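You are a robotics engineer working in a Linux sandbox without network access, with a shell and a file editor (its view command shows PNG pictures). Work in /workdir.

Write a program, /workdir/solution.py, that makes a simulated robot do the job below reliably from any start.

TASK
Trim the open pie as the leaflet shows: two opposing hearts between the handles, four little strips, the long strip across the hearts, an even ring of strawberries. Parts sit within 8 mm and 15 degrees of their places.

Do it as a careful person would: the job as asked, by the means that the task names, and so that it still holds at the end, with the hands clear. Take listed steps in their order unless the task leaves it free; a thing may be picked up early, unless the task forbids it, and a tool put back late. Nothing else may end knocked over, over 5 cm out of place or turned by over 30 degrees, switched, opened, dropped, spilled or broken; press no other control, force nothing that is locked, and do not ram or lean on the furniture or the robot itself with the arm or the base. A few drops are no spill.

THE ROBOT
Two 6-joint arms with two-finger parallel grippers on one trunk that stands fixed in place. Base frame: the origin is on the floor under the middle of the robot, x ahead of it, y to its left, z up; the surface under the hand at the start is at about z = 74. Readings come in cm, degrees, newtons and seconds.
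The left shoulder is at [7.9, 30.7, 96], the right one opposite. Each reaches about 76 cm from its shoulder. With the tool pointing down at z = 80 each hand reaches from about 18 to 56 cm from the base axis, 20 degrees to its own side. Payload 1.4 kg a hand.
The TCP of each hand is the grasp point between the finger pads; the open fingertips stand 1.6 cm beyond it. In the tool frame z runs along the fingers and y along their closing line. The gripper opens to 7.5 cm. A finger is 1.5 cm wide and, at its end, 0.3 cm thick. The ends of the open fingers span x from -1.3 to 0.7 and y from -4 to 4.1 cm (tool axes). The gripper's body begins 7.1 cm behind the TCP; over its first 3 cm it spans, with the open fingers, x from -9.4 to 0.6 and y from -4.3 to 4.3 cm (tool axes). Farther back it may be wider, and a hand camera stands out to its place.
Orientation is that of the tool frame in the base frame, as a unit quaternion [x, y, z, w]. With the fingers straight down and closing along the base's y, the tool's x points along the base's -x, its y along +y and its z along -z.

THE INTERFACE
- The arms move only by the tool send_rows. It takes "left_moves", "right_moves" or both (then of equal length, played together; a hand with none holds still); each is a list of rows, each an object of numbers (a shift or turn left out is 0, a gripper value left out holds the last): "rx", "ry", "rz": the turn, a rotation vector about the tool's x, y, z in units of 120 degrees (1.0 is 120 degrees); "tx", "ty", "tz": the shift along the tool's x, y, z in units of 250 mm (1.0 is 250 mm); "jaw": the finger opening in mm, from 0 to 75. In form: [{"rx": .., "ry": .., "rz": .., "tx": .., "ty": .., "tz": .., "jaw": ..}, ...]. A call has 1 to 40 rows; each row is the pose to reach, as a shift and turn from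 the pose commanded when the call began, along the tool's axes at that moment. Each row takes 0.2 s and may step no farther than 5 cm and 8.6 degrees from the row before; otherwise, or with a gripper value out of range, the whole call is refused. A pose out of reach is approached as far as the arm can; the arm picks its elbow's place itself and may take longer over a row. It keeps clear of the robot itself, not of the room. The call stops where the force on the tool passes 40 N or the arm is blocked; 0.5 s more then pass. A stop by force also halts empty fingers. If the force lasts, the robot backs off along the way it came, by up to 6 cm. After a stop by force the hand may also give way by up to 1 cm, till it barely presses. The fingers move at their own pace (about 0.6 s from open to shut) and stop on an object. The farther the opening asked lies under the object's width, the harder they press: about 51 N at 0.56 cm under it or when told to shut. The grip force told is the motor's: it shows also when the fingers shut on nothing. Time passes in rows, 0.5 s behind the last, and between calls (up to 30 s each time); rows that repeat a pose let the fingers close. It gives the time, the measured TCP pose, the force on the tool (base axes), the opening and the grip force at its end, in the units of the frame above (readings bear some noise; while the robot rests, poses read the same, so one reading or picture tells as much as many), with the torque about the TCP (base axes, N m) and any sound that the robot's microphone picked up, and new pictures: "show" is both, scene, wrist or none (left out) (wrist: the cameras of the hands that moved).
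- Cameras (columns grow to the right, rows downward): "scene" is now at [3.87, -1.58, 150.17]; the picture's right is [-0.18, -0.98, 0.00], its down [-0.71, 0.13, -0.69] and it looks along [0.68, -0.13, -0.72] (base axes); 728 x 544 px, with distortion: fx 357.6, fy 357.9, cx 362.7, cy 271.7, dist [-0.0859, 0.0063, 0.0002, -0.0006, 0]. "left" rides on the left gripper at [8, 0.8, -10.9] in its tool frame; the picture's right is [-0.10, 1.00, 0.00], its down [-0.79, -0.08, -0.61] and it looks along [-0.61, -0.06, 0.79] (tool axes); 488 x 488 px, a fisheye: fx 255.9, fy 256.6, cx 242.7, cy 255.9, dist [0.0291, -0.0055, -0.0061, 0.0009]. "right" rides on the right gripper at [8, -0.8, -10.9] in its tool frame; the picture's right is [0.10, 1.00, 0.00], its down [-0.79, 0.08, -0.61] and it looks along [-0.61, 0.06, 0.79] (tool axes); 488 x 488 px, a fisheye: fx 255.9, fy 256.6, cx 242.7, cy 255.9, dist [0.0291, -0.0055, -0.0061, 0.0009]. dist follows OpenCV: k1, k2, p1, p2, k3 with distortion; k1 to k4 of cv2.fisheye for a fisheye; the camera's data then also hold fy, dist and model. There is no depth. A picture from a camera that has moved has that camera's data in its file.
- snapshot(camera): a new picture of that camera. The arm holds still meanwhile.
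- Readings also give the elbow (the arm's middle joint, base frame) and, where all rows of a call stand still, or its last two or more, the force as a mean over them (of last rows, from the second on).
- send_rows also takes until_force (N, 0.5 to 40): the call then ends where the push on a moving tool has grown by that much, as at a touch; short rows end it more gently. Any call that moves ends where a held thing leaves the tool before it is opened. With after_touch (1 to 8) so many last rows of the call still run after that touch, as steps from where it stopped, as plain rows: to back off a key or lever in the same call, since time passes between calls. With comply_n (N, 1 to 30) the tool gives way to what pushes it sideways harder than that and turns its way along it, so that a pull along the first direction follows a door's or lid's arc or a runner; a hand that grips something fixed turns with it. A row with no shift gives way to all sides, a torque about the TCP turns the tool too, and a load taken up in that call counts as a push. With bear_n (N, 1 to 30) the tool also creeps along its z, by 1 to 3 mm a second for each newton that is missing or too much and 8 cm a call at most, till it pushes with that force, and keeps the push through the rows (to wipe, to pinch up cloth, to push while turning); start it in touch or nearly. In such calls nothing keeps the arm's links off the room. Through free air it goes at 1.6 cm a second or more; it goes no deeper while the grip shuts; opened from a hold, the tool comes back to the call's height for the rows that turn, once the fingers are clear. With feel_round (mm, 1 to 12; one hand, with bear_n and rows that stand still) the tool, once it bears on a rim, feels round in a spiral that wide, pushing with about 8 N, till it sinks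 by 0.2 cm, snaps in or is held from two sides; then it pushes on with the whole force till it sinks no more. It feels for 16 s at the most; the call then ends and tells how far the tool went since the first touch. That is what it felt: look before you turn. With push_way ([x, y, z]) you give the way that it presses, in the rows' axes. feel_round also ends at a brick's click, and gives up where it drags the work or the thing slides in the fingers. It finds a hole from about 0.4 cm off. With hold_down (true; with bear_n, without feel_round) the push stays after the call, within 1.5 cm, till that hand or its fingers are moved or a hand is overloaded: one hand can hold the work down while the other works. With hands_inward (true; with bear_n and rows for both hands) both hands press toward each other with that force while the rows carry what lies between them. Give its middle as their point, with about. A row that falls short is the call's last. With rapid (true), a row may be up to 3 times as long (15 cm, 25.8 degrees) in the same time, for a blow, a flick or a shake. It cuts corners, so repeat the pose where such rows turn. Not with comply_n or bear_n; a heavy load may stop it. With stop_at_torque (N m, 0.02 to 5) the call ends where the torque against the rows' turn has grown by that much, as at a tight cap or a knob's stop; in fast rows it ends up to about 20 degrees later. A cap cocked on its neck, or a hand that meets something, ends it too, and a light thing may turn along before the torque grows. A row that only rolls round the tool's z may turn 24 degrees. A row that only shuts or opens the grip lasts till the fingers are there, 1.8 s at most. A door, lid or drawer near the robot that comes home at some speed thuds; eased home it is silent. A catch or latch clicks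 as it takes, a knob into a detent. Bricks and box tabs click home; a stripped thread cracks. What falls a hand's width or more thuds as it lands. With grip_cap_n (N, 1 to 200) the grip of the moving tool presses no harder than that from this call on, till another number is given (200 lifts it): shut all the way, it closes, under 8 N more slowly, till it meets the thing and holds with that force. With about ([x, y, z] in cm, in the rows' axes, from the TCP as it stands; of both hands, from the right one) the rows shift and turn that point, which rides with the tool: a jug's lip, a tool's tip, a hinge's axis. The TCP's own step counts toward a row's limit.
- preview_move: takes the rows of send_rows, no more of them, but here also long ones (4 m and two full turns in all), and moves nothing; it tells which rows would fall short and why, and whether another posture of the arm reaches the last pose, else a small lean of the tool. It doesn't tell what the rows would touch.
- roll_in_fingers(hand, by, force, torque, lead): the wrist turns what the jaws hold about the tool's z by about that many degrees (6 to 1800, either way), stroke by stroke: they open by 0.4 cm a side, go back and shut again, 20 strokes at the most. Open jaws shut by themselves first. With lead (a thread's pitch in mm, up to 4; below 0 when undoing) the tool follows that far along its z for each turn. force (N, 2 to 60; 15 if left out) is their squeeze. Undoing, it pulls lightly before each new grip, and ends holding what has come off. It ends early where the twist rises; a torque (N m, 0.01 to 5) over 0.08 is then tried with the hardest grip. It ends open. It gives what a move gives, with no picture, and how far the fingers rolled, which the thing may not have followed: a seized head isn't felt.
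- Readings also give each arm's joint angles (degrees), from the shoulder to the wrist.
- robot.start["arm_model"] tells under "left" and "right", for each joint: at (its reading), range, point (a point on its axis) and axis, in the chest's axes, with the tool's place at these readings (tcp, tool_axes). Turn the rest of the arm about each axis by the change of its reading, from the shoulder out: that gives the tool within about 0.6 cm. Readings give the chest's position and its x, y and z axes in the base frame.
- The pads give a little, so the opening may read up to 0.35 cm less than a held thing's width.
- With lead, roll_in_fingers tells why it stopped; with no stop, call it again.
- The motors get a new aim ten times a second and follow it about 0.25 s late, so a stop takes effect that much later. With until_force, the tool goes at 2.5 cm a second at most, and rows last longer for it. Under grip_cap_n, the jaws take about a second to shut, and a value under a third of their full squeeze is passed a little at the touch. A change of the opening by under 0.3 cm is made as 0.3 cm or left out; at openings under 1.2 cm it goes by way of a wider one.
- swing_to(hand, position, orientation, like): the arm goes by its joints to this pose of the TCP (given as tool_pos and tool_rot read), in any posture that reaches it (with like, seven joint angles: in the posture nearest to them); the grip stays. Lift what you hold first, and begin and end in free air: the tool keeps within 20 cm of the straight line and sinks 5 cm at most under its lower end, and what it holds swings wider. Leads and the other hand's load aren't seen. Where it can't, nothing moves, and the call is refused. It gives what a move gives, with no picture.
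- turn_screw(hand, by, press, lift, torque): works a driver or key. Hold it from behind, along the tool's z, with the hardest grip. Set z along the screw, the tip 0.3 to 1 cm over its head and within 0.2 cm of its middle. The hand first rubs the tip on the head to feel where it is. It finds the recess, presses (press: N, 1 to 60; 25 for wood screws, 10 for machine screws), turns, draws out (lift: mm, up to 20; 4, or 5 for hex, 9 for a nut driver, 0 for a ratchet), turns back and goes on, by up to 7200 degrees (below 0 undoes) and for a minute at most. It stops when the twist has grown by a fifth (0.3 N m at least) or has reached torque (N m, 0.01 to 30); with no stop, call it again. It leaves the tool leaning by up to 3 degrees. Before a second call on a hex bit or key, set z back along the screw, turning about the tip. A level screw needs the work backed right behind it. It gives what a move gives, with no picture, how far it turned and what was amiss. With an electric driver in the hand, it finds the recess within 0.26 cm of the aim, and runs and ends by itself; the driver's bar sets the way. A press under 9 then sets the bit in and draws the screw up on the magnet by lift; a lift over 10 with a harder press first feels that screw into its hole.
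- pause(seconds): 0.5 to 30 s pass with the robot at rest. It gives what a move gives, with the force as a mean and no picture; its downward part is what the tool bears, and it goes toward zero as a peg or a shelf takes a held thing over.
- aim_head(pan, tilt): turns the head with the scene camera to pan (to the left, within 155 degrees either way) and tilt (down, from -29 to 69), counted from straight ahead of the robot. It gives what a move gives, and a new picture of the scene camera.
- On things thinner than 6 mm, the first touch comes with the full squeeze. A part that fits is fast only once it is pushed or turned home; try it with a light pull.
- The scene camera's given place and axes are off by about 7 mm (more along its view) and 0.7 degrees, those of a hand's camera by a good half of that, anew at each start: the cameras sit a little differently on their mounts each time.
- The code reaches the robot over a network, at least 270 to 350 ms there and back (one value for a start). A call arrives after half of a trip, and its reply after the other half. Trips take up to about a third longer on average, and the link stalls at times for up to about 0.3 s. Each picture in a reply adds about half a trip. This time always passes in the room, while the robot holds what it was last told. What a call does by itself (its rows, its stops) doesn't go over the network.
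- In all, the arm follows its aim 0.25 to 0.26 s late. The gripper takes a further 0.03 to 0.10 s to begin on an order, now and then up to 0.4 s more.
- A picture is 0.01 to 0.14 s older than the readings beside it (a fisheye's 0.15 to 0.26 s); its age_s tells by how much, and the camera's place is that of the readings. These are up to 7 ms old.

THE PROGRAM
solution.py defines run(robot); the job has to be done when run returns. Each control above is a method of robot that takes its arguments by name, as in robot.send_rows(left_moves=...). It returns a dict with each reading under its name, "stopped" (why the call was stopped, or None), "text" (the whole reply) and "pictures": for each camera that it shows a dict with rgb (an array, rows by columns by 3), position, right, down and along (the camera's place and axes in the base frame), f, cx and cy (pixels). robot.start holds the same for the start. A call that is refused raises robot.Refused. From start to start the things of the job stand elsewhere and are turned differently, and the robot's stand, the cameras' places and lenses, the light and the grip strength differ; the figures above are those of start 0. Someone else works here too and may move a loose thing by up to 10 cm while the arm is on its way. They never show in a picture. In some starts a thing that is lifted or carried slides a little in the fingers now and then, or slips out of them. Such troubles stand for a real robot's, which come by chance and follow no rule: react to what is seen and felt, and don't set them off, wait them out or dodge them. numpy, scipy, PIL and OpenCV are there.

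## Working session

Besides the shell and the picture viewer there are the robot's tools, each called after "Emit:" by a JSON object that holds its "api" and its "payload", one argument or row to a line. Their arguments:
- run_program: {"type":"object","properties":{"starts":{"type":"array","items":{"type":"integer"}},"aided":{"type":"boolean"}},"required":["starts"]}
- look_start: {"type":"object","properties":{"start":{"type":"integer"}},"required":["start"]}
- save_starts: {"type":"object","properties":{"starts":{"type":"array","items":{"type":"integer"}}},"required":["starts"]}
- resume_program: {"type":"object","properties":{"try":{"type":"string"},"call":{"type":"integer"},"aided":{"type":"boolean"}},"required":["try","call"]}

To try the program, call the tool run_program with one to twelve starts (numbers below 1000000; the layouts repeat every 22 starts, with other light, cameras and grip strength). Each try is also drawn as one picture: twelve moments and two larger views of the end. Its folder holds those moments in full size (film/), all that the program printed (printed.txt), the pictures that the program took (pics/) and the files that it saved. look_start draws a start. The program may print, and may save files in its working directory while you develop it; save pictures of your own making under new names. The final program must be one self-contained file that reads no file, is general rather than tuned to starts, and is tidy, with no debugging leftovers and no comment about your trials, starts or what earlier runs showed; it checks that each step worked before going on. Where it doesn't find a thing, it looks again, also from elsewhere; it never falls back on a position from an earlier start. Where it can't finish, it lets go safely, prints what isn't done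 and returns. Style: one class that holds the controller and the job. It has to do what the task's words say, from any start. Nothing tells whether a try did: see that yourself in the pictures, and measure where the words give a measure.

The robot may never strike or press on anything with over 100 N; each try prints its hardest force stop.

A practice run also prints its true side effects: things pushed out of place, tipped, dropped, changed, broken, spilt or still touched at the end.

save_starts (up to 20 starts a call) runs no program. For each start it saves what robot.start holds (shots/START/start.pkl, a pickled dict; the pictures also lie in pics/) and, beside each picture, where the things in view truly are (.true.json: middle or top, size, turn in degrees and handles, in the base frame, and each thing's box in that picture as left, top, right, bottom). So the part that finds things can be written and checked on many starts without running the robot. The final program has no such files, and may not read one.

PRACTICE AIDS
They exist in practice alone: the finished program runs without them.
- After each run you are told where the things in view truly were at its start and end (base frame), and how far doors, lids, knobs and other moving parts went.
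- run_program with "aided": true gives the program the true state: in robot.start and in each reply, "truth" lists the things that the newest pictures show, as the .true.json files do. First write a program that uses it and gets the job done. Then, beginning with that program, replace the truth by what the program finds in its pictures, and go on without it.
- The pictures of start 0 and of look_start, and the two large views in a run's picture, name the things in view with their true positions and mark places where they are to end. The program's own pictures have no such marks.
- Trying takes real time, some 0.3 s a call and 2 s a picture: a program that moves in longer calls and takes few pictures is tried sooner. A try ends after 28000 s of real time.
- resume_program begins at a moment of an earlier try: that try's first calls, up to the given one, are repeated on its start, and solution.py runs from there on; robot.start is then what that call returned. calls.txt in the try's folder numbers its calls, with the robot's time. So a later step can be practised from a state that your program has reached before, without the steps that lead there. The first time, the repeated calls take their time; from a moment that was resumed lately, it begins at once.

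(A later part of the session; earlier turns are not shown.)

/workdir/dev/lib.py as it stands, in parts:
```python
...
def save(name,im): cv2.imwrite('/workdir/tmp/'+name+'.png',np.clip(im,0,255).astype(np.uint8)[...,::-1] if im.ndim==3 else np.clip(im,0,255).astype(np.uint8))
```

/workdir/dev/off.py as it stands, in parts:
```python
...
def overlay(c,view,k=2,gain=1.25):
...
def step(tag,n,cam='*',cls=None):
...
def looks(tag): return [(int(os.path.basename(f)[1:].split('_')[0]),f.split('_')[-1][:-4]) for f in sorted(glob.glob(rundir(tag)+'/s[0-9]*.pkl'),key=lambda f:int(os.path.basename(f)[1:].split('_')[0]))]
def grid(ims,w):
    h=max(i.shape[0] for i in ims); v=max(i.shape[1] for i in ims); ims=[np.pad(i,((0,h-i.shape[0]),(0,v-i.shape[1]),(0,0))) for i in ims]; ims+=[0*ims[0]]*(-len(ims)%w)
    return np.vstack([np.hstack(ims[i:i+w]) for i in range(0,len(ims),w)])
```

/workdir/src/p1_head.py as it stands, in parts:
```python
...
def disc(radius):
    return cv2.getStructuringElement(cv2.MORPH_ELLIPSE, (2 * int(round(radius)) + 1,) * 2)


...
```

```bash
cd /workdir; cat src/p5_job.py; cat dev/devlog.py; cat dev/build.py
```

```text
    # ---- Handling the parts ----

    def pick(self, move):
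        """Take a thing in the planned hold, steering by the hand's camera."""
        hand, thing, hold = move.hand, move.thing, move.hold

        def target():
            pose = max(alike(thing.kind, self.pose(thing)), key=lambda pose: np.sum(pose[:3, :3] * move.start[:3, :3]))
            change = unrigid(inverse(move.start) @ pose)
            if thing.lost or length(change[:3]) > 1.5 or length(change[3:]) > 20:
                raise Trouble(f"a {thing.kind} is not where it was")
            return pose @ hold.tool

        def cost(gap):
            return self.pose_costs(hand, target()[None], hold.width + gap, self.heights([thing]))[0]

        self.make_way_for(hand)
        gap = WIDE_GAP if cost(WIDE_GAP) < cost(NARROW_GAP) + 0.5 else NARROW_GAP
        self.travel(hand, self.joints_for(hand, raised(target(), HOVER)), jaw=hold.width + gap, look=True)
        if not np.isfinite(cost(gap - 0.3)):
            raise Trouble(f"there is no room to take a {thing.kind} this way")
        self.come_down(hand, target, 2.5 if thing.kind == "berry" else 1.5)
        if not (self.pinch(hand, hold.width, gap) if hold.width > 1.2 else self.pinch_thin(hand, hold.width)):
            self.suppose(thing, self.pose(thing), [0.5, 0.5, 0.05, 0.3, 0.3, 10.0])
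            self.set_jaw(hand, hold.width + gap)
            raise Trouble(f"the fingers did not get a {thing.kind} properly")
        seat = rigid(unrigid(inverse(self.tool_pose(hand)) @ target()) * [1, 0, 1, 0, 1, 0]) @ inverse(hold.tool)
        squashed = apply(seat, SHAPES[thing.kind]) * [1, min(self.jaw(hand) / hold.width, 1), 1]
        self.arms[hand].held = Record(thing=thing, seat=seat, shape=apply(inverse(seat), squashed), jaw=hold.jaw)
        self.suppose(thing, seat, SEATED, hand)
        thing.place = None
        self.rise(hand, look=True)

    def check_grip(self, hand):
        held = self.arms[hand].held
        if self.grip_force(hand) < 0.55:
            self.let_go(hand, spread=(1.5, 30.0))
            held.thing.lost = True
            raise Trouble(f"a {held.thing.kind} slipped out of the fingers")

    def let_go(self, hand, spread=(0.3, 5.0)):
        held = self.arms[hand].held
        pose, self.arms[hand].held = self.pose(held.thing), None
        self.suppose_resting(held.thing, pose[:3, 3], self.yaw(held.thing, pose),
                             held.thing.kind == "berry" and pose[Z, Z] < 0.8, spread)
        self.set_jaw(hand, held.jaw)

    def put(self, hand, goal):
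        """Set the held thing down in a pose, steering by the hand's camera. A pose on the pie rides with it."""
        held, pie, on_pie = self.arms[hand].held, self.pose(self.pie), self.on_pie(goal[:3, 3])

        def target():
            self.check_grip(hand)
            moved = self.pose(self.pie) @ inverse(pie) if on_pie else np.eye(4)
            if on_pie and (self.pie.lost or length(apply(moved, goal[None, :3, 3])[0] - goal[:3, 3]) > 2.0):
                raise Trouble("the pie is not where it was")
            if clearance(apply(moved @ goal, 0.7 * SHAPES[held.thing.kind]), self.heights()[0]) < -0.2:
                raise Trouble(f"there is no room to put down a {held.thing.kind}")
            return raised(moved @ goal @ inverse(self.local_pose(held.thing)), 0.05)

        self.travel(hand, self.joints_for(hand, raised(target(), HOVER)), look=True)
        self.come_down(hand, target, 1.2)
        self.let_go(hand)
        self.rise(hand, look=True)

    def put_away(self, hand):
        """Set the held thing down on the easiest free spot."""
        held = self.arms[hand].held
        poses = self.free_spots(held.thing, LYING_TILT * (self.pose(held.thing)[Z, Z] < 0.3)).reshape(-1, 4, 4)
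        costs = self.pose_costs(hand, poses @ inverse(held.seat), held.jaw, self.heights())
        self.put(hand, poses[np.argmin(costs + 0.02 * length(poses[:, :3, 3] - self.position(held.thing)))])

    def recover(self, hand):
        """After trouble: get the hand up and empty."""
        for _ in range(3):
            try:
                if self.arms[hand].held:
                    self.check_grip(hand)
                tips = apply(self.tool_pose(hand), hand_points(self.jaw(hand))[0])
                if clearance(tips, self.heights()[0]) < HOVER - 1:
                    self.rise(hand, look=True)
                if self.arms[hand].held:
                    self.put_away(hand)
                return
            except (Trouble, self.robot.Refused) as trouble:
                print("Trouble:", trouble)

    def carry_out(self, move):
        try:
            self.pick(move)
            self.put(move.hand, move.goal)
        except (Trouble, self.robot.Refused) as trouble:
            print("Trouble:", trouble)
            move.thing.setbacks += 1
            self.recover(move.hand)

    # ---- Sliding the pie ----

    def pie_frame(self):
        """The pie's pose with y along its handles and x away from the robot."""
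        return max(self.pose(self.pie) @ turn(Z, np.array([90.0, 270.0])), key=lambda pose: pose[X, X])

    def hooks(self, distance):
        """Poses in the pie's frame in which the shut fingers stand behind the handles, to pull it that far."""
        frame, hooks = self.pie_frame(), {}
        maps = self.heights(without=[part for part in self.parts if not self.is_on_pie(part)])
        inward, tilt = combinations(np.arange(0.0, 50.0, 8.0), np.arange(38.0, 56.0, 3.0))
        for hand in HANDS:
            tools = (shift([3.05 + HOOK_GAP, SIDE[hand] * 14.5, HANDLE - TABLE - 0.2])
                     @ hand_turn(-SIDE[hand] * inward, tilt) @ shift([-0.7, 0, 0.7]))
            costs = sum(self.awkwardness(hand, raised(frame @ shift([-along, 0, 0]) @ tools, above))
                        for along in (0.0, distance + HOOK_GAP) for above in (0.0, HOVER))
            room = clearance(apply(frame @ tools, hand_points(0.0)[1]), maps[0])
            costs += np.where(room < -0.15, np.inf, (inward / 30) ** 2)
            if not np.isfinite(costs.min()):
                return None
            hooks[hand] = tools[np.argmin(costs)]
        return hooks

    def is_on_pie(self, part):
        return part.origin is not None and self.on_pie(self.position(part))

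    def swept(self, distance, hooks):
        """The points that the pie, and the hands that pull it, pass through."""
        pie = [revolved([(0.0, 11.2), (1.6, 12.1), (3.2, 12.9)], 90), apply(turn(Z, 90), np.vstack(HANDLE_SHAPES))]
        hands = [apply(hook, np.vstack(hand_points(0.0))) for hook in hooks.values()]
        along = self.pie_frame() @ shift(np.linspace(0.2, 1.0, 30)[:, None] * [-distance, 0, 0])
        return np.vstack([*apply(along, np.vstack(pie + hands)), apply(self.pie_frame(), np.vstack(hands))])

    def in_the_way(self, distance, hooks):
        swept = self.swept(distance, hooks)
        return [part for part in self.resting() if not part.lost and not self.is_on_pie(part)
                and clearance(swept, self.heights(only=[part])[1]) < 0.3]

    def slide_pie(self, distance):
        """Pull the pie toward the robot, with a finger behind each handle."""
        hooks = self.hooks(distance)
        for hand in HANDS:
            self.travel(hand, self.joints_for(hand, raised(self.pie_frame() @ hooks[hand], HOVER)), jaw=3.0, look=True)
            self.set_jaw(hand, 0.0)
        if self.pie.lost or self.in_the_way(distance, hooks):
            raise Trouble("the pie's way is not clear")
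        for hand in HANDS:
            self.come_down(hand, lambda: self.pie_frame() @ hooks[hand], 3.0)
        frame, before = self.pie_frame(), self.pose(self.pie)
        try:
            self.drag(frame, hooks, distance + HOOK_GAP)
        finally:
            done = max(-self.hook_shifts(frame, hooks)[:, X].mean() - HOOK_GAP, 0.0)
            self.suppose(self.pie, shift(-done * frame[:3, X]) @ before, [1.0, 1.0, 0.02, 0.02, 0.02, 5.0])
            self.take_along(before)
            for clear in ([0.0, 0.0, 0.0], HOOK_GAP * frame[:3, X], [0.0, 0.0, HOVER]):
                self.send({hand: self.line(hand, shift(clear) @ self.tool_pose(hand)) for hand in HANDS}, pace=0.5)
        for hand in HANDS:
            self.reach(hand, raised(self.tool_pose(hand), 3.0), jaw=4.0, look=True)

    def hook_shifts(self, frame, hooks):
        return np.array([(inverse(frame) @ self.tool_pose(hand) - hooks[hand])[:3, 3] for hand in HANDS])

    def drag(self, frame, hooks, distance):
        """Pull in short steps, each with just the force that it takes. A finger that rides up bears down."""
        forces, got, rise, step, stalls = np.zeros(2), np.zeros(2), np.zeros(2), HOOK_GAP, 0
        while got.mean() < distance - 0.5 and stalls < 3 and rise.max() < 1.8:
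            aims = np.minimum(0.7 * got + 0.3 * got.mean() + step, distance)
            pushes = -np.c_[forces, np.zeros(2), 2.0 * np.maximum(rise - 0.5, 0)] @ frame[:3, :3].T
            self.send({hand: self.line(hand, frame @ shift([-aim, 0, 0]) @ hooks[hand]) for hand, aim in zip(HANDS, aims)},
                      pace=0.25, pushes=dict(zip(HANDS, pushes)))
            before, (got, _, rise) = got, self.hook_shifts(frame, hooks).T * [[-1], [1], [1]]
            progress = np.mean(got - before)
            stalls = (stalls + 1) * (progress < 0.3 and forces.max() == PULL_FORCE)
            forces = np.clip(forces + np.clip(3.0 * (aims - got), -1.5, 2.0), 0.0, PULL_FORCE)
            step = np.clip(2.0 * progress, 0.8, 2.0)

    def pull_needed(self):
        """How far the pie should come so that both hands can work all over it, as far as the boards allow."""
        frame = self.pie_frame()
        boards = cv2.dilate(self.ground, disc(1.2 / CELL))
        for distance in np.arange(28.0):
            middle, further = apply(frame, np.array([[-distance, 0, 0], [-distance - 1, 0, 0]]))
            reaches = [length((middle - arm_base(hand))[:2]) for hand in HANDS]
            front = further[:2] + circle(11.0, 72)[20:53]
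            if max(reaches) < 52 or further[X] < 41 or boards[cells(front)].max() > TABLE + 0.1:
                break
        return distance if distance > 3 and self.hooks(distance) else 0.0

    def fetch_pie(self):
        """Bring the pie within easy reach, after clearing its way."""
        for _ in range(16):
            distance = self.pull_needed()
            if not distance:
                break
            hooks, lane = self.hooks(distance), np.zeros(MAP_SHAPE, np.uint8)
            draw(lane, self.swept(distance, hooks), 1)
            self.reserved, blockers = lane > 0, self.in_the_way(distance, hooks)
            try:
                if blockers:
                    move = self.move_aside(blockers)
                    if move is None:
                        break
                    self.carry_out(move)
                else:
                    self.slide_pie(distance)
            except (Trouble, self.robot.Refused) as trouble:
                print("Trouble:", trouble)
                for hand in HANDS:
                    self.recover(hand)
            if self.pie.lost:
                self.search("pie")
        self.reserved[:] = False

    # ---- The job ----

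    def goals(self, index):
        """The poses that are right for a place of the design."""
        kind, along, across, yaw = DESIGN[index]
        pie = self.pose(self.pie)
        floor = FILLING + PASTRY_THICKNESS * (kind == "long strip")
        return alike(kind, resting_pose(kind, (pie @ [along, across, 0, 1])[:2], floor, bearing(pie[:3, X]) + yaw))

    def miss(self, part, index):
        """How far a part is from a place: in cm, and in degrees."""
        errors = unrigid(inverse(self.goals(index)) @ self.pose(part))
        return length(errors[0, :3]), (90.0 * self.is_lying(part) if part.kind == "berry" else length(errors[:, 3:]).min())

    def open_places(self):
        """Match the parts that lie right with their places, and give the places that are left, in their order."""
        for part in self.resting():
            slack, part.place = 1.0 + 0.4 * (part.place is not None or part.setbacks > 2), None
            for index in (index for index, (kind, *_) in enumerate(DESIGN) if kind == part.kind and not part.lost):
                distance, angle = self.miss(part, index)
                if distance < 0.45 * slack and angle < 8.0 * slack:
                    part.place = index
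        places = set(range(len(DESIGN))) - {part.place for part in self.parts}
        kinds = [kind for kind, *_ in DESIGN]
        return sorted(places, key=lambda index: (kinds.index(kinds[index]), -self.goals(index)[0, X, 3]))

    def next_move(self, places):
        """The move that best serves the first of the open places, or another of its kind."""
        kind = DESIGN[places[0]][0]
        loose = [part for part in self.resting() if part.place is None and not part.lost]
        parts = [part for part in loose if part.kind == kind]
        strays = [part for part in loose if self.is_on_pie(part)]
        if any(part.kind != kind for part in strays):
            return self.move_aside(strays)
        parts = strays or parts
        standing = [part for part in parts if not self.is_lying(part)]
        places = [index for index in places if DESIGN[index][0] == kind]
        if strays:
            places.sort(key=lambda index: self.miss(strays[0], index)[0])
        for index in places[:3] if standing else ():
            move = self.best_move(standing, lambda part: self.goals(index))
            if move:
                return move
        lying = [part for part in parts if self.is_lying(part)]
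        move = self.best_move(lying, lambda part: self.free_spots(part, RIGHTING_LEAN)[:, 0])
        neighbours = [other for other in loose if any(0 < length(self.position(other) - self.position(part)) < 8 for part in parts)]
        return move or self.move_aside(neighbours)

    def trim(self):
        """Fill the open places one by one, until a last look finds them all filled."""
        checked, searches = False, 0
        for _ in range(70):
            places = self.open_places()
            move = self.next_move(places) if places and not self.pie.lost else None
            if move:
                self.carry_out(move)
                checked = False
            elif not places and not checked:
                self.inspect()
                checked = True
            elif places and searches < 4:
                self.search("pie" if self.pie.lost else DESIGN[places[0]][0])
                searches += 1
            else:
                break

    def inspect(self):
        middle = self.position(self.pie) + [0, 0, FILLING - TABLE]
        for twist in (-30.0, 30.0):
            self.look_at(self.nearer_hand(middle), middle, twist)

    def run(self):
        try:
            self.get_bearings()
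            self.fetch_pie()
            self.trim()
        except (Trouble, self.robot.Refused) as trouble:
            print("Trouble:", trouble)
        for hand in HANDS:
            self.recover(hand)
        self.park()
        left = range(len(DESIGN)) if self.pie.origin is None else self.open_places()
        print("Not done: " + ", ".join(DESIGN[index][0] for index in left) if left else "The pie is trimmed.")


def run(robot):
    PieTrimmer(robot).run()


import pickle, time, traceback, os
LIMIT, SEARCHES = 2200, 3
np.set_printoptions(precision=2, suppress=True, linewidth=200)
NAME = {'thick pastry heart': 'heart', 'little pastry strip': 'little strip', 'long pastry strip': 'long strip', 'hulled strawberry': 'berry', 'open strawberry pie': 'pie'}


def plain(x):
    if isinstance(x, Record):
        return {'__rec__': id(x), **{k: plain(v) for k, v in x.__dict__.items()}}
    if isinstance(x, dict):
        return {k: plain(v) for k, v in x.items()}
    if isinstance(x, list):
        return [plain(v) for v in x]
    return x


class Dev(PieTrimmer):
    n = 0
    stage = ''
    maps = None

    def say(self, *a):
        print('%3d %5.1f' % (self.n, self.reading['t']), *a, flush=True)

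    def name(self, t):
        return 'pie' if t is self.pie else '%s%d' % (t.kind.replace(' ', '_'), self.parts.index(t))

    def call(self, control, **a):
        self.n += 1
        if self.reading['t'] > LIMIT:
            raise TimeoutError('dev time limit')
        super().call(control, **a)
        self.calls = getattr(self, 'calls', [])
        self.calls.append(dict(n=self.n, control=control, stage=self.stage, cmd={h: self.arms[h].command.copy() for h in HANDS}, hands=[h for h in HANDS if h + '_moves' in a],
                               r={k: v for k, v in self.reading.items() if k != 'pictures'}))
        if self.reading['stopped']:
            self.say('STOPPED', self.reading['stopped'])

    def dump(self, name):
        d = {k: v for k, v in self.__dict__.items() if k not in ('robot', 'calls', 'ground', 'table', 'clutter', 'reserved', 'maps')}
        d['reading'] = dict(self.reading, pictures={c: {k: v for k, v in p.items() if k != 'rgb'} for c, p in self.reading['pictures'].items()})
        d['maps'] = [cv2.imencode('.png', m.astype(np.uint8))[1] for m in (self.ground > 74.1, self.table, self.clutter, self.reserved)]
        pickle.dump(plain(d), open(name, 'wb'))

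    def study(self, view):
        self.dump('s%03d_%s.pkl' % (self.n, view.camera))
        before = [t.lost for t in (self.pie, *self.parts)]
        cam = self.camera_pose(view)
        t0 = time.process_time()
        super().study(view)
        now = self.camera_pose(view)
        ch = [('-' if t.lost else '+') + self.name(t) for t, b in zip((self.pie, *self.parts), before) if t.lost != b]
        held = view.camera != 'scene' and self.arms[view.camera].held
        self.say('   look', view.camera, self.stage, '%.1fs' % (time.process_time() - t0), 'cam', unrigid(inverse(cam) @ now), 'seen', sum(t.seen == self.looks for t in self.parts), 'pie' * (self.pie.seen == self.looks), *ch,
                 *(('held', held.thing.seen == self.looks, self.state[held.thing.slots]) if held else ()))

    def truth_of(self, t):
        T = [x for x in self.reading.get('truth') or [] if NAME.get(x['name']) == t.kind]
        if T:
            x = min(T, key=lambda x: length(self.position(t)[:2] - x['centre'][:2]))
            return 'true %s yaw %s tilt %s' % (x['centre'], x['yaw'], x['tilt'])
        return ''

    def reach(self, hand, pose, **o):
        super().reach(hand, pose, **o)
        if VERBOSE:
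            self.say('      reach err', self.tool_pose(hand)[:3, 3] - pose[:3, 3], unrigid(inverse(pose) @ self.tool_pose(hand))[3:], 'F', self.reading[hand + '_ft_force'])

    def settle(self, hand, pose):
        super().settle(hand, pose)
        self.say('     settled', self.tool_pose(hand)[:3, 3] - pose[:3, 3])

    def set_jaw(self, hand, jaw, **o):
        b = self.jaw(hand)
        super().set_jaw(hand, jaw, **o)
        self.grips = getattr(self, 'grips', []) + ['%d>%d/%d' % (b * 100 + .5, self.jaw(hand) * 100 + .5, self.grip_force(hand) * 10 + .5)]

    def pinch(self, *a):
        self.grips = []
        ok = super().pinch(*a)
        self.say('     grip', ok, *self.grips)
        return ok

    def pinch_thin(self, hand, *a):
        self.grips = []
        ok = super().pinch_thin(hand, *a)
        self.say('     grip', ok, *self.grips, self.jaw(hand), self.grip_force(hand))
        return ok

    def pick(self, m):
        tool = m.start @ m.hold.tool
        tilt = lambda p: np.degrees(np.arccos(-p[2, 2]))
        self.say('PICK', self.name(m.thing), m.hand, 'cost %.1f' % m.cost, 'at', m.start[:3, 3], 'lying' * int(m.start[2, 2] < .8), 'to', m.goal[:3, 3], 'tilt %.0f/%.0f' % (tilt(tool), tilt(m.goal @ m.hold.tool)), 'w', m.hold.width, 'jaw %.1f' % m.hold.jaw, 'q', self.joints_for(m.hand, tool).round())
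        self.stage = 'pick'
        super().pick(m)

    def put(self, hand, goal):
        t = self.arms[hand].held.thing
        self.stage = 'put'
        super().put(hand, goal)
        i = min((i for i, d in enumerate(DESIGN) if d[0] == t.kind), key=lambda i: self.miss(t, i)[0])
        self.say('PUT', self.name(t), 'seen' if t.seen == self.looks else 'LOST' if t.lost else 'UNSEEN', self.position(t), 'yaw %.0f' % self.yaw(t), 'lying' * int(self.is_lying(t)), 'off', self.position(t) - goal[:3, 3], 'miss %d %.2f %.0f' % (i, *self.miss(t, i)) if self.is_on_pie(t) else '', self.truth_of(t))
        self.stage = ''

    def slide_pie(self, d):
        self.say('SLIDE', d, self.position(self.pie), self.yaw(self.pie))
        self.stage = 'slide'
        super().slide_pie(d)
        self.stage = ''
        self.say('SLID', self.position(self.pie), self.yaw(self.pie), self.pie.lost, self.truth_of(self.pie))

    def send(self, paths, **o):
        super().send(paths, **o)
        if o.get('pushes'):
            self.say('      loaded', *[(self.tool_pose(h)[:3, 3], (self.arms[h].command - self.joints(h)).round(1), o['pushes'][h].round(1)) for h in paths])

    def search(self, kind):
        self.say('SEARCH', kind)
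        self.searches = getattr(self, 'searches', 0) + 1
        if self.searches > SEARCHES:
            raise TimeoutError('dev search limit')
        super().search(kind)

    def world(self):
        for t in (self.pie, *self.parts):
            self.say('  ', self.name(t), 'LOST' * t.lost, *((self.position(t), 'yaw %.0f' % self.yaw(t), 'lying' * int(self.is_lying(t)), t.place, '%.2f %.0f' % self.miss(t, t.place) if t.place is not None else '') if t.origin is not None else ()))

    def get_bearings(self):
        super().get_bearings()
        self.world()
        self.dump('world.pkl')
        if STOP == 'bearings':
            raise Trouble('stop')

    def fetch_pie(self):
        super().fetch_pie()
        if STOP == 'fetch':
            raise Trouble('stop')

    def run(self):
        t0 = time.time()
        try:
            super().run()
        except Exception:
            print(traceback.format_exc())
        self.world()
        self.dump('end.pkl')
        pickle.dump(self.calls, open('calls.pkl', 'wb'))
        print('real %.0f s, cpu %.0f s' % (time.time() - t0, time.process_time()))


def run(robot):
    import contextlib, sys
    with open('log.txt', 'w') as f, contextlib.redirect_stdout(f):
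        Dev(robot).run()
    L = open('log.txt').read().splitlines()
    print('\n'.join(x[:110] for x in L if x.startswith(('Trouble', 'Not done', 'The pie', 'real', 'Traceback')))[-900:])
import sys,glob
core=''.join(open(f).read() for f in sorted(glob.glob('/workdir/src/p?_*.py')))
mode=sys.argv[1] if len(sys.argv)>1 else 'dev'
if mode!='final':
    core+='\nVERBOSE, STOP = %r, %r\n'%('v' in sys.argv[2:],mode)+open('/workdir/dev/devlog.py').read()
if mode.startswith('x'):
    core+=open('/workdir/dev/%s.py'%mode).read()
compile(core,'solution.py','exec')
open('/workdir/solution.py','w').write(core); print(mode,len(core.splitlines()),'lines')
```

```bash
cd /workdir; cat dev/off.py dev/show.py dev/lg.sh dev/ed.py; ls dev runs; cat dev/lib.py | head -60
```

```text
import sys,pickle,time,json,glob,os; sys.path.insert(0,'/workdir/dev')
import lib
exec(''.join(open(f).read() for f in sorted(glob.glob('/workdir/src/p?_*.py')))+'\nVERBOSE,STOP=False,""\n'+open('/workdir/dev/devlog.py').read())
def overlay(c,view,k=2,gain=1.25):
    im=cv2.resize(np.ascontiguousarray(view.lens['rgb']),None,fx=k,fy=k,interpolation=cv2.INTER_CUBIC).astype(float)*gain
    im[cv2.resize(view.hidden,None,fx=k,fy=k,interpolation=0)>0]+=[0,0,40]
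    cam=c.camera_pose(view); L=[t for t in (c.pie,*c.parts) if t.origin is not None]
    if view.camera!='scene': L.append(Record(kind='fingers',origin=np.eye(4),hand=view.camera,seen=c.looks,lost=False))
    for t in L:
        rel=inverse(cam)@c.pose(t)
        if unit(rel[:3,3])[2]<.2: continue
        col=(0,255,0) if t.seen==c.looks else (255,0,255) if t.lost else (255,255,0)
        if t.kind=='berry' and c.is_lying(t) and t.seen==c.looks: col=(0,255,255)
        for P,N,*_ in c.edges_of(view,t,inverse(rel)[:3,3]):
            for u,v in (project(view.lens,apply(rel,P))+.5)*k:
                if 0<=u<im.shape[1]-1 and 0<=v<im.shape[0]-1: im[int(v):int(v)+1+(k>1),int(u):int(u)+1+(k>1)]=col
    return im if view.camera=='scene' else im[::-1,::-1]
def mapim(c):
    im=np.zeros(MAP_SHAPE+(3,)); im[c.table]=110; im[c.ground>74.1]=(200,200,120); im[c.clutter]=(60,60,200)
    for t in (c.pie,*c.parts):
        if t.origin is not None: draw(im,apply(c.pose(t),SHAPES[t.kind]),(255,0,255) if t.lost else (0,255,255) if t.kind=='berry' and c.is_lying(t) else (200,0,0) if t.kind in('berry','pie') else (255,255,255))
    return im[::-1,::-1]
def unplain(x,memo):
    if isinstance(x,dict):
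        if '__rec__' in x:
            if x['__rec__'] not in memo: memo[x['__rec__']]=Record(**{k:unplain(v,memo) for k,v in x.items() if k!='__rec__'})
            return memo[x['__rec__']]
        return {k:unplain(v,memo) for k,v in x.items()}
    if isinstance(x,list): return [unplain(v,memo) for v in x]
    return x
def restore(path,cls=None):
    d=unplain(pickle.load(open(path,'rb')),{}); c=object.__new__(cls or PieTrimmer); c.__dict__.update(d)
    g,c.table,c.clutter,c.reserved=[cv2.imdecode(m,0)>0 for m in d['maps']]; c.ground=np.where(g,BOARD,TABLE).astype(np.float32)
    return c
def rundir(tag):
    return sorted(glob.glob('/workdir/runs/'+(tag if '_' in tag else '*_start'+tag)))[-1]
def step(tag,n,cam='*',cls=None):
    "controller before the study of call n, and its view"
    d=rundir(tag); f=glob.glob('%s/s%03d_%s.pkl'%(d,n,cam))[0]; cam=f.split('_')[-1][:-4]; c=restore(f,cls); p=c.reading['pictures'][cam]
    best=None
    for g in glob.glob('%s/pics/*_%s.json'%(d,cam)):
        j=json.load(open(g)); e=length(np.array(j['position'])-p['position'])+length(np.array(j['along'])-p['along'])+abs(j['age_s']-p['age_s'])
        if best is None or e<best[0]: best=e,g
    p['rgb']=cv2.imread(best[1][:-4]+'png')[:,:,::-1].copy()
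    return c,c.make_view(cam,p)
def looks(tag): return [(int(os.path.basename(f)[1:].split('_')[0]),f.split('_')[-1][:-4]) for f in sorted(glob.glob(rundir(tag)+'/s[0-9]*.pkl'),key=lambda f:int(os.path.basename(f)[1:].split('_')[0]))]
def grid(ims,w):
    h=max(i.shape[0] for i in ims); v=max(i.shape[1] for i in ims); ims=[np.pad(i,((0,h-i.shape[0]),(0,v-i.shape[1]),(0,0))) for i in ims]; ims+=[0*ims[0]]*(-len(ims)%w)
    return np.vstack([np.hstack(ims[i:i+w]) for i in range(0,len(ims),w)])
from off import *
# show.py RUN k n1 n2 ... : redo the study of these calls and draw the overlays (k: zoom; negative: crop round the fingers)
k=int(sys.argv[2]); ims=[]
for n in sys.argv[3:]:
    c,v=step(sys.argv[1],int(n.rstrip('lr')),{'l':'left','r':'right'}.get(n[-1],'*')); c.study(v); im=overlay(c,v,abs(k))
    if k<0 and v.camera!='scene': im=im[150*-k:370*-k,135*-k:355*-k]
    im=np.ascontiguousarray(im); cv2.putText(im,n,(5,20),0,.7,(255,255,0),2); ims.append(im)
lib.save('a',grid(ims,max(1,min(len(ims),2000//ims[0].shape[1]))))
#!/bin/bash
# lg.sh RUN [pattern] : short log
f=$(ls -d /workdir/runs/*$1 | tail -1)/log.txt
grep -E "${2:-PICK|PUT|Trouble|SEARCH|SLID| grip |Not done|The pie}" $f | sed 's/array//g; s/  */ /g; s/\[ /[/g; s/ \]/]/g; s/; the commanded pose is now the measured one//' | cut -c1-${3:-170}
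import sys
def rep(f,a,b,n=1):
    f='/workdir/'+(f if '/' in f else 'src/'+{'1':'p1_head','2':'p2_see','3':'p3_move','4':'p4_plan','5':'p5_job'}[f]+'.py'); s=open(f).read()
    assert s.count(a)>=1,('missing',f,a[:70]); assert n==0 or s.count(a)==n,('many',s.count(a),a[:70]); open(f,'w').write(s.replace(a,b))
def between(f,a,b,new):
    f='/workdir/'+(f if '/' in f else 'src/'+{'1':'p1_head','2':'p2_see','3':'p3_move','4':'p4_plan','5':'p5_job'}[f]+'.py'); s=open(f).read()
    assert s.count(a)==1,('start',s.count(a),a); i=s.index(a); j=s.index(b,i+1) if b else len(s); open(f,'w').write(s[:i]+new+s[j:])
dev:
a1.py
a10.py
a2.py
a3.py
a4.py
a5.py
a6.py
a7.py
a8.py
a9.py
air.py
b1.py
b2.py
b3.py
b4.py
base.py
build.py
c1.py
c2.py
devlog.py
e1.py
ed.py
exp1.py
fit.py
fr.py
gf.py
lg.sh
lib.py
off.py
plot.py
show.py
t1.py
t2.py
t3.py
t4.py
xgrip.py

runs:
002_start1
004_start8
005_start8
006_start8
007_start8
008_start0
009_start0
010_start13
011_start20
011_start8
011_start9
012_start0
013_start0
014_start1
014_start2
015_start0
015_start3
016_start0
016_start1
016_start3
016_start5
017_start0
017_start1
017_start3
017_start5
018_start0
018_start1
018_start2
018_start3
018_start4
018_start6
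019_start0
019_start1
019_start2
019_start3
019_start4
019_start6
019_start7
019_start9
020_start0
020_start1
020_start2
020_start3
020_start4
020_start6
020_start7
020_start9
021_start0
021_start1
021_start2
021_start3
021_start4
021_start6
021_start7
021_start9
022_start0
022_start1
022_start2
022_start3
022_start4
022_start6
022_start7
022_start9
import numpy as np, cv2, pickle, json
from scipy.spatial.transform import Rotation as Rot
def load(s): return pickle.load(open(f'/workdir/shots/{s}/start.pkl','rb'))
def truth(s):
    T={}
    for c in ['scene','left','right']:
        for t in json.load(open(f'/workdir/shots/{s}/pics/000_{c}.true.json'))['things']:
            T[(t['name'],tuple(t['centre']))]=t
    return list(T.values())
def camR(p): 
    R=np.array([p['right'],p['down'],p['along']],float).T
    u,_,v=np.linalg.svd(R); return u@v
def K(p): return np.array([[p['f'],0,p['cx']],[0,p['fy'],p['cy']],[0,0,1.]])
def rays_c(p,uv):
    uv=np.asarray(uv,float).reshape(-1,2)
    if p['model']=='fisheye':
        x=(uv[:,0]-p['cx'])/p['f']; y=(uv[:,1]-p['cy'])/p['fy']
        r=np.hypot(x,y)+1e-12; k=p['dist']; t=r.copy()
        for _ in range(8):
            t2=t*t; t=r/(1+t2*(k[0]+t2*(k[1]+t2*(k[2]+t2*k[3]))))
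        return np.c_[np.sin(t)*x/r,np.sin(t)*y/r,np.cos(t)]
    n=cv2.undistortPoints(uv.reshape(-1,1,2),K(p),np.asarray(p['dist'],float)).reshape(-1,2)
    d=np.c_[n,np.ones(len(n))]; return d/np.linalg.norm(d,axis=1,keepdims=True)
def proj_c(p,X):
    X=np.asarray(X,float).reshape(-1,3)
    if p['model']=='fisheye':
        r=np.hypot(X[:,0],X[:,1])+1e-12; t=np.arctan2(r,X[:,2]); k=p['dist']; t2=t*t
        td=t*(1+t2*(k[0]+t2*(k[1]+t2*(k[2]+t2*k[3]))))
        return np.c_[p['cx']+p['f']*td*X[:,0]/r,p['cy']+p['fy']*td*X[:,1]/r]
    x=X[:,0]/X[:,2]; y=X[:,1]/X[:,2]; k1,k2,p1,p2,k3=p['dist']; r2=x*x+y*y
    g=1+r2*(k1+r2*(k2+r2*k3))
    return np.c_[p['cx']+p['f']*(x*g+2*p1*x*y+p2*(r2+2*x*x)),p['cy']+p['fy']*(y*g+p1*(r2+2*y*y)+2*p2*x*y)]
def proj(p,X): return proj_c(p,(np.asarray(X,float).reshape(-1,3)-p['position'])@camR(p))
def onplane(p,uv,z):
    d=rays_c(p,uv)@camR(p).T; o=np.asarray(p['position'],float)
    return o+d*((z-o[2])/d[:,2])[:,None]
class Arm:
    def __init__(s,st,hand):
        m=st['arm_model'][hand]; idx=[0,1,3,4,5,6]
        s.at=np.array(m['at'])[idx]; s.rng=np.array(m['range'])[idx]
        s.pt=np.array(m['point'])[idx]+[0,0,96]; s.ax=np.array(m['axis'])[idx]; s.ax/=np.linalg.norm(s.ax,axis=1,keepdims=True)
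        s.tcp=np.array(m['tcp'])+[0,0,96]; s.R0=np.array(m['tool_axes']).T
    def fk(s,q,full=False):
        R=np.eye(3); t=np.zeros(3); P=[];A=[]
        for i in range(6):
            P.append(R@s.pt[i]+t);A.append(R@s.ax[i])
            Ri=cv2.Rodrigues(s.ax[i]*np.radians(q[i]-s.at[i]))[0]
            t=t+R@(s.pt[i]-Ri@s.pt[i]); R=R@Ri
        if full: return R@s.tcp+t,R@s.R0,np.array(P),np.array(A)
        return R@s.tcp+t,R@s.R0
    def ik(s,p,R,q0=None,n=60):
        q=np.array(s.at if q0 is None else q0,float)
        for _ in range(n):
            x,Rq,P,A=s.fk(q,True)
            e=np.r_[p-x,15*cv2.Rodrigues(R@Rq.T)[0].ravel()]
            if np.linalg.norm(e)<0.01: break
            J=np.vstack([np.cross(A,x-P).T,15*A.T])
            dq=np.degrees(np.linalg.solve(J.T@J+0.3*np.eye(6),J.T@e))
            dq*=min(1,20/np.abs(dq).max())
            q=np.clip(q+dq,s.rng[:,0],s.rng[:,1])
```

View /workdir/start0/pics/000_scene.png

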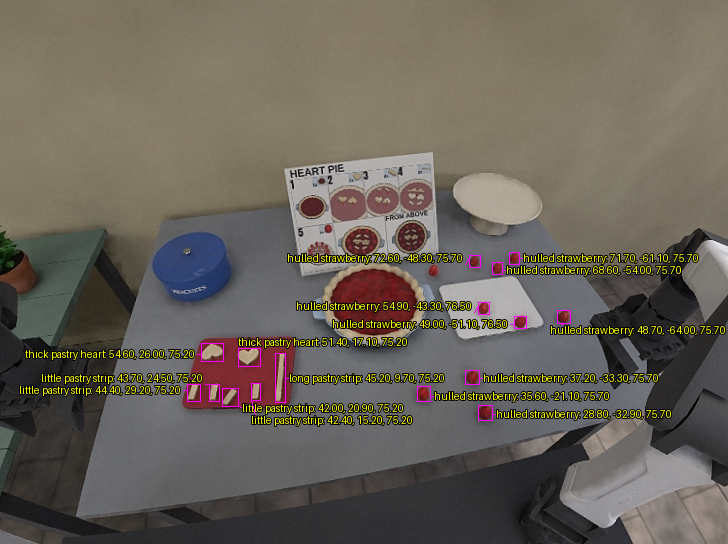

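```bash
cd /workdir; dev/lg.sh 017_start1 | tail -70; cd dev; python show.py 017_start1 1 303 319 335 351 354 365 379 388 2>&1 | tail -3; python -c "
from off import *
print([n for n,c in looks('017_start1') if n>290])"
```

```text
 48 153.2 PICK berry8 right cost 1.3 at [41.98 -33.33 75.65] to [41.5 -54.5 75.7] tilt 2/2 w 2.7 jaw 4.1 q [-5. 43. 84. 52. 0. 3.]
 54 167.9 grip 2.53 2.48 0.0
 55 169.5 grip 2.41 2.38 0.1
 56 171.0 grip 2.29 2.2 7.2
Trouble: the fingers did not get a berry properly
 58 175.2 SLIDE 20.0 [61.29 -15.61 74.04] 89.29815557832248
Trouble: stopped in row 9 (right hand): the arm was blocked (hand on something outside)
 92 259.2 SLIDE 6.0 [47.8 -16.01 74.04] 83.99730352181503
119 316.0 SLID [42.57 -15.71 74.05] 83.95712944415313 False 
119 316.0 PICK heart0 left cost 1.4 at [54.81 27.3 75.2] to [42.88 -12.83 78.7] tilt 26/26 w 4.23 jaw 5.6 q [1. 46. 77. 34. 14. 28.]
124 332.6 grip 3.74 3.74 1.9
125 334.0 grip 3.56 3.6 2.9
134 357.1 PUT heart0 seen [43.2 -13.09 78.69] yaw -93 off [0.32 -0.26 -0.01] miss 1 0.39 3 true [43.1, -12.8, 78.7] yaw -93.0 tilt 0
134 357.1 PICK heart1 left cost 2.5 at [55.94 21.05 75.21] to [42.29 -18.6 78.7] tilt 33/34 w 4.23 jaw 5.6 q [-16. 60. 50. 63. -32. -80.]
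140 374.4 grip 3.74 3.71 4.7
150 400.5 PUT heart1 seen [42.26 -18.38 78.71] yaw 84 off [-0.03 0.22 0.01] miss 0 0.22 1 true [42.2, -18.1, 78.7] yaw 85.0 tilt 0
150 400.5 PICK little_strip2 left cost 3.0 at [50.21 13.54 75.2] to [47.74 -13.48 78.7] tilt 34/34 w 1.4 jaw 2.8 q [-27. 53. 65. 60. -33. -86.]
157 419.5 grip 1.19 1.08 7.6
158 421.2 grip 1.32 1.33 1.3
159 422.7 grip 1.22 1.26 2.0
Trouble: the fingers did not get a little strip properly
161 426.8 PICK little_strip5 left cost 3.0 at [49.55 17.62 75.22] to [47.73 -13.47 78.7] tilt 34/34 w 1.4 jaw 2.8 q [-20. 38. 96. 19. -20. -35.]
168 442.8 grip 1.19 1.23 3.6
177 466.2 PUT little_strip5 seen [47.8 -13.54 78.69] yaw -66 off [0.07 -0.07 -0.01] miss 4 0.12 2 true [47.6, -13.2, 78.7] yaw -66.0 tilt 0
177 466.2 PICK little_strip2 right cost 3.7 at [50.41 13.46 75.2] to [47.14 -18.92 78.7] tilt 33/34 w 1.4 jaw 2.8 q [43. 75. 23. 49. -8. -11.]
187 499.0 grip 1.19 1.26 2.3
188 501.5 grip 1.13 1.23 3.0
197 523.1 PUT little_strip2 seen [47.57 -18.74 78.68] yaw 55 off [0.43 0.18 -0.02] miss 2 0.47 2 true [47.5, -18.3, 78.7] yaw -124.0 tilt 0
197 523.1 PICK little_strip2 right cost 1.3 at [47.57 -18.74 78.68] to [47.15 -18.93 78.7] tilt 1/2 w 1.4 jaw 2.8 q [19. 52. 57. 71. -0. -35.]
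201 533.0 grip 1.19 1.26 3.0
207 547.2 PUT little_strip2 seen [47.09 -18.95 78.68] yaw 56 off [-0.06 -0.02 -0.02] miss 2 0.07 1 true [47.0, -18.6, 78.7] yaw -123.0 tilt 0
207 547.2 PICK little_strip3 left cost 1.8 at [45.48 24.66 75.19] to [38.05 -12.46 78.7] tilt 23/22 w 3.6 jaw 5.0 q [-4. 34. 99. 29. 16. 39.]
215 571.4 grip 3.17 3.18 3.9
224 594.6 PUT little_strip3 seen [37.84 -12.41 78.72] yaw -125 off [-0.21 0.04 0.02] miss 5 0.21 0 true [37.7, -12.2, 78.7] yaw -125.0 tilt 0
224 594.6 PICK little_strip4 left cost 1.8 at [47.72 22.04 75.2] to [37.47 -17.93 78.7] tilt 30/30 w 1.4 jaw 2.8 q [-15. 35. 100. 22. -18. -39.]
230 610.0 grip 1.19 1.23 3.0
240 635.4 PUT little_strip4 seen [37.47 -17.78 78.68] yaw -66 off [0. 0.15 -0.02] miss 3 0.15 2 true [37.4, -17.5, 78.7] yaw -66.0 tilt 0
240 635.4 PICK long_strip6 left cost 2.3 at [56.67 10.14 75.25] to [42.6 -15.7 79.5] tilt 38/38 w 1.1 jaw 2.5 q [-27. 55. 63. 36. -28. -47.]
245 649.0 grip 0.92 0.94 4.1
257 678.8 PUT long_strip6 UNSEEN [42.56 -15.9 79.5] yaw -96 off [-0.04 -0.2 0.] miss 6 0.20 0 true [42.5, -15.4, 79.5] yaw -96.0 tilt 0
257 678.8 PICK berry14 right cost 0.8 at [43.69 -40.89 75.67] to [51.41 -13.84 80.] tilt 13/14 w 2.7 jaw 4.1 q [-16. 40. 90. 38. 0. 0.]
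267 710.2 grip 2.53 2.62 4.4
274 729.3 PUT berry14 seen [51.49 -13.71 80.] yaw 24 off [0.08 0.13 0.] miss 15 0.15 0 true [42.0, -33.0, 75.7] yaw -153.0 tilt 0
274 729.3 PICK berry10 right cost 0.8 at [34.6 -40.49 75.67] to [50.83 -19.37 80.] tilt 7/6 w 2.7 jaw 4.1 q [-19. 31. 107. 37. -0. -3.]
281 747.8 grip 2.53 2.59 5.9
289 767.6 PUT berry10 seen [50.64 -19.54 80.] yaw -51 off [-0.19 -0.18 0.] miss 14 0.26 0 true [50.7, -19.1, 80.0] yaw -91.0 tilt 0
289 767.6 PICK berry13 right cost 1.7 at [51.38 -44.69 76.48] to [48.63 -9.02 80.] tilt 10/10 w 2.7 jaw 4.1 q [-17. 58. 52. 60. -0. -2.]
294 781.7 grip 2.53 2.59 5.9
303 805.9 PUT berry13 UNSEEN [48.34 -8.96 80.] yaw 84 off [-0.29 0.05 0.] miss 16 0.30 0 true [48.1, -8.5, 80.0] yaw 175.0 tilt 0
303 805.9 PICK berry7 right cost 1.5 at [38.64 -47.91 75.66] to [47.11 -23.5 80.] tilt 6/6 w 2.7 jaw 4.1 q [-28. 53. 67. 67. 1. 2.]
310 825.4 grip 2.53 2.59 4.6
318 845.5 PUT berry7 seen [47.25 -23.55 80.01] yaw -81 off [0.14 -0.05 0.01] miss 13 0.14 0 true [47.3, -23.2, 80.0] yaw 81.0 tilt 0
318 845.5 PICK berry11 right cost 1.9 at [36.67 -34.04 75.62] to [43.57 -6.76 80.] tilt 6/6 w 2.7 jaw 4.1 q [-18. 28. 115. 37. -5. 102.]
325 862.2 grip 2.53 2.59 4.7
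336 894.4 PUT berry11 UNSEEN [44.02 -6.75 80.] yaw 114 off [0.45 0.01 0.] miss 7 0.45 0 true [43.8, -6.4, 80.0] yaw 131.0 tilt 0
336 894.4 PICK berry8 right cost 3.9 at [41.93 -33.24 75.7] to [41.68 -24.66 80.] tilt 21/22 w 2.7 jaw 4.1 q [-21. 48. 84. 57. -19. 69.]
344 919.3 grip 2.53 2.62 4.7
351 937.3 PUT berry8 UNSEEN [41.79 -24.78 80.] yaw -96 off [0.11 -0.12 0.] miss 12 0.16 0 true [41.7, -24.3, 80.0] yaw -161.0 tilt 0
351 937.3 PICK berry14 right cost 7.9 at [52.14 -13.33 79.5] lying to [34.5 1.5 75.21] tilt 6/6 w 2.7 jaw 4.1 q [21. 64. 33. 78. -1. -7.]
359 963.0 grip 2.53 2.62 4.8
368 985.3 PUT berry14 seen [34.7 1.19 75.7] yaw -0 off [0.2 -0.31 0.49] true [43.8, -6.4, 80.0] yaw 131.0 tilt 0
368 985.3 PICK berry14 right cost 2.0 at [34.7 1.19 75.7] to [51.43 -13.85 80.] tilt 14/14 w 2.55 jaw 3.9 q [48. 44. 79. 47. -10. -41.]
376 1004.1 grip 2.38 2.52 10.2
377 1006.0 grip 2.56 2.62 4.5
384 1024.6 PUT berry14 UNSEEN [51.43 -13.92 80.] yaw 84 off [-0. -0.07 0.] miss 15 0.06 0 true [50.7, -19.1, 80.0] yaw -91.0 tilt 0
384 1024.6 PICK berry13 left cost 2.9 at [48.11 -8.17 79.51] lying to [31. 1.5 75.95] tilt 54/32 w 2.7 jaw 4.1 q [-33. 50. 72. 15. 39. 33.]
Trouble: a berry is not where it was
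388 1044.1 SEARCH little strip
388 1044.1 SEARCH little strip
388 1044.1 SEARCH little strip
    d=rundir(tag); f=glob.glob('%s/s%03d_%s.pkl'%(d,n,cam))[0]; cam=f.split('_')[-1][:-4]; c=restore(f,cls); p=c.reading['pictures'][cam]
                     ~~~~~~~~~~~~~~~~~~~~~~~~~~~~~~~~~~~~~~^^^
IndexError: list index out of range
[291, 295, 296, 297, 303, 304, 305, 311, 312, 313, 318, 319, 320, 326, 329, 330, 336, 338, 339, 340, 345, 346, 347, 351, 353, 354, 360, 361, 362, 368, 369, 370, 371, 378, 379, 380, 384, 388]
```

```bash
cd /workdir/dev; cat > d1.py <<'E'
from off import *
ims=[]
for n in (303,351,354,379):
    c,v=step('017_start1',n)
    r,g,b=np.moveaxis(v.image,-1,0)
    f=(r-b)/(r+b+8)
    f2=np.log((r+6)/(g+b+6))
    im=overlay(c,v,1)
    a=np.clip((f-.45)/.45,0,1)[::-1,::-1]
    cl=cv2.morphologyEx(np.clip((f-.45)/.45,0,1),cv2.MORPH_CLOSE,disc(2))[::-1,::-1]
    ims+=[im,np.dstack([a*255]*3),np.dstack([cl*255]*3)]
lib.save('a',grid([i[60:400] for i in ims],3))
E
python d1.py
```

```text
(no output)
```

View /workdir/tmp/a.png

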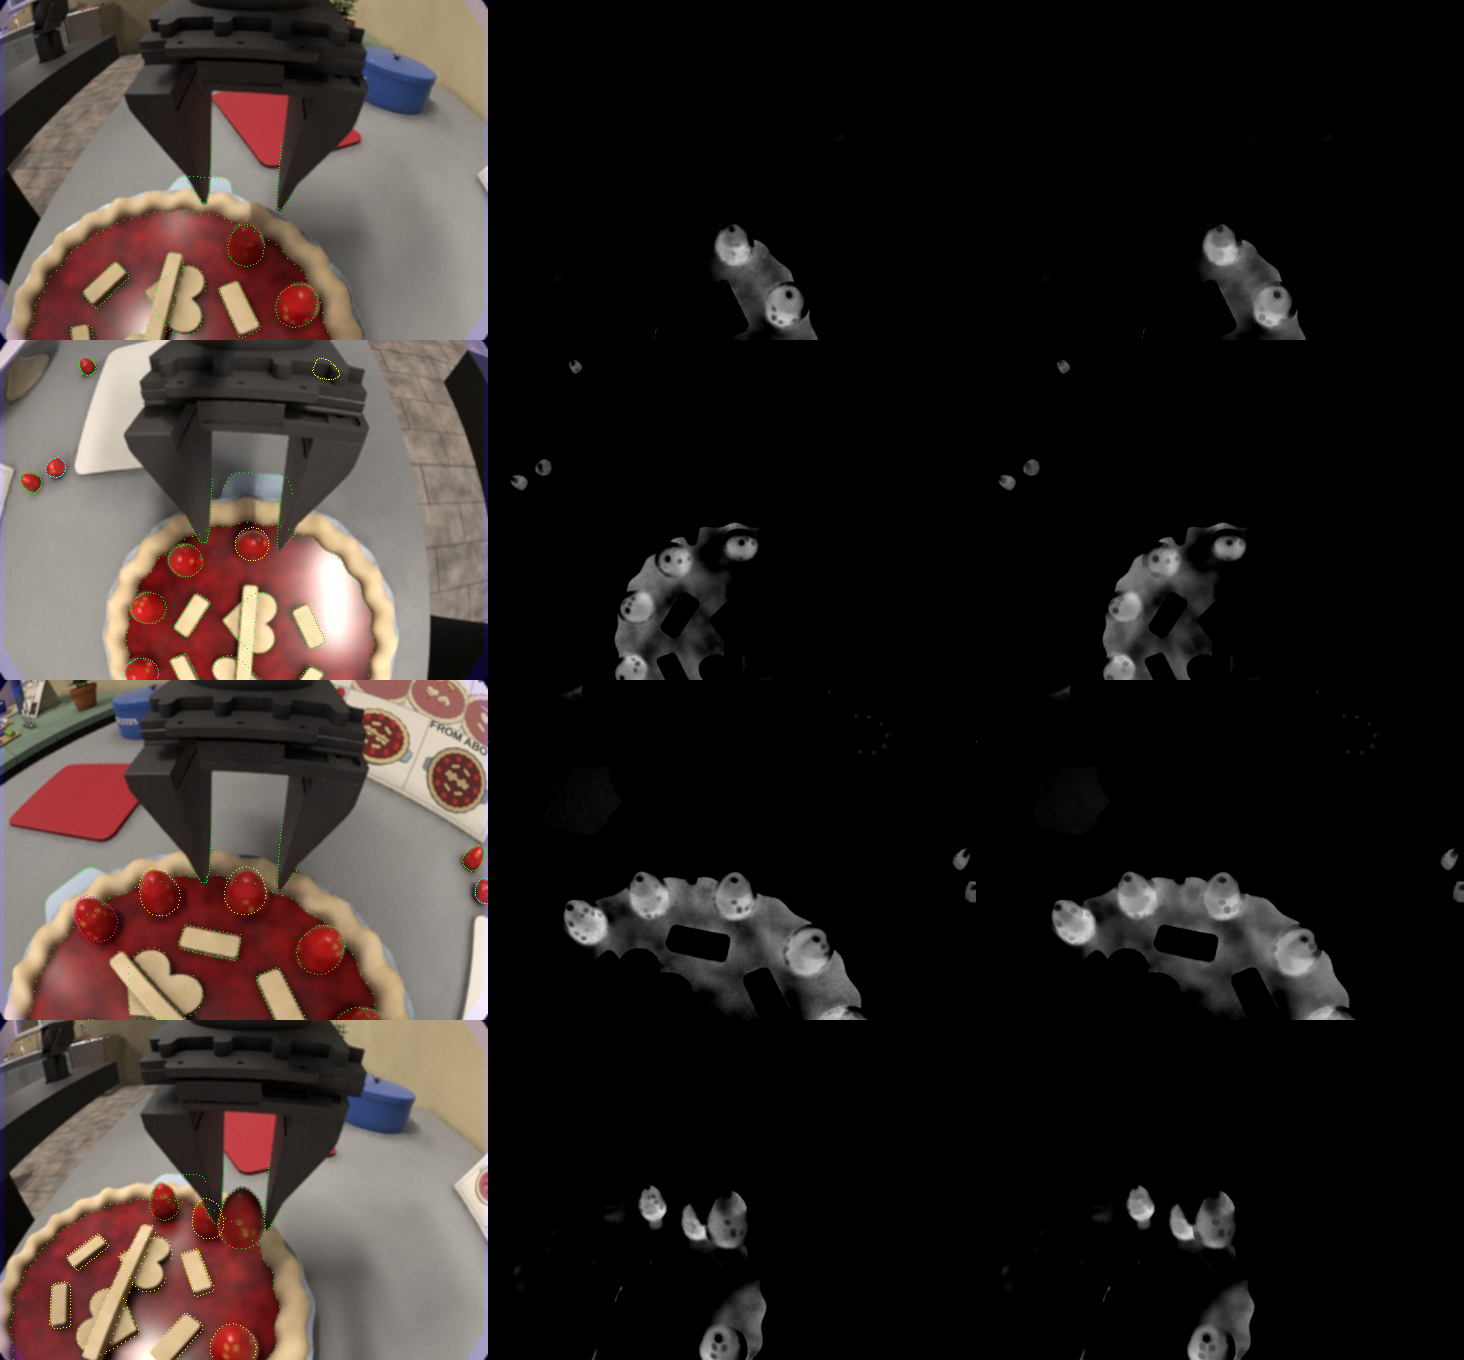

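```bash
cd /workdir/dev; cat > d1.py <<'E'
from off import *
ims=[]
for n in (303,351,354,379):
    c,v=step('017_start1',n)
    r,g,b=np.moveaxis(v.image,-1,0)
    f=np.clip(((r-b)/(r+b+8)-.45)/.45,0,1)
    lin=(v.image/255)**2.2
    d=np.log(np.maximum(lin[...,0]-lin[...,1],0)+.01)
    a=np.clip((d+4)/3.6,0,1)
    e=np.clip((np.log(np.maximum(r-g,0)+10)-3.3)/2,0,1)
    mix=np.clip((1.3*e+0.6*f)/1.7,0,1)
    ims+=[np.dstack([x[::-1,::-1]*255]*3) for x in (a,e,mix)]
lib.save('a',grid([i[200:400] for i in ims],3))
E
python d1.py
```

```text
(no output)
```

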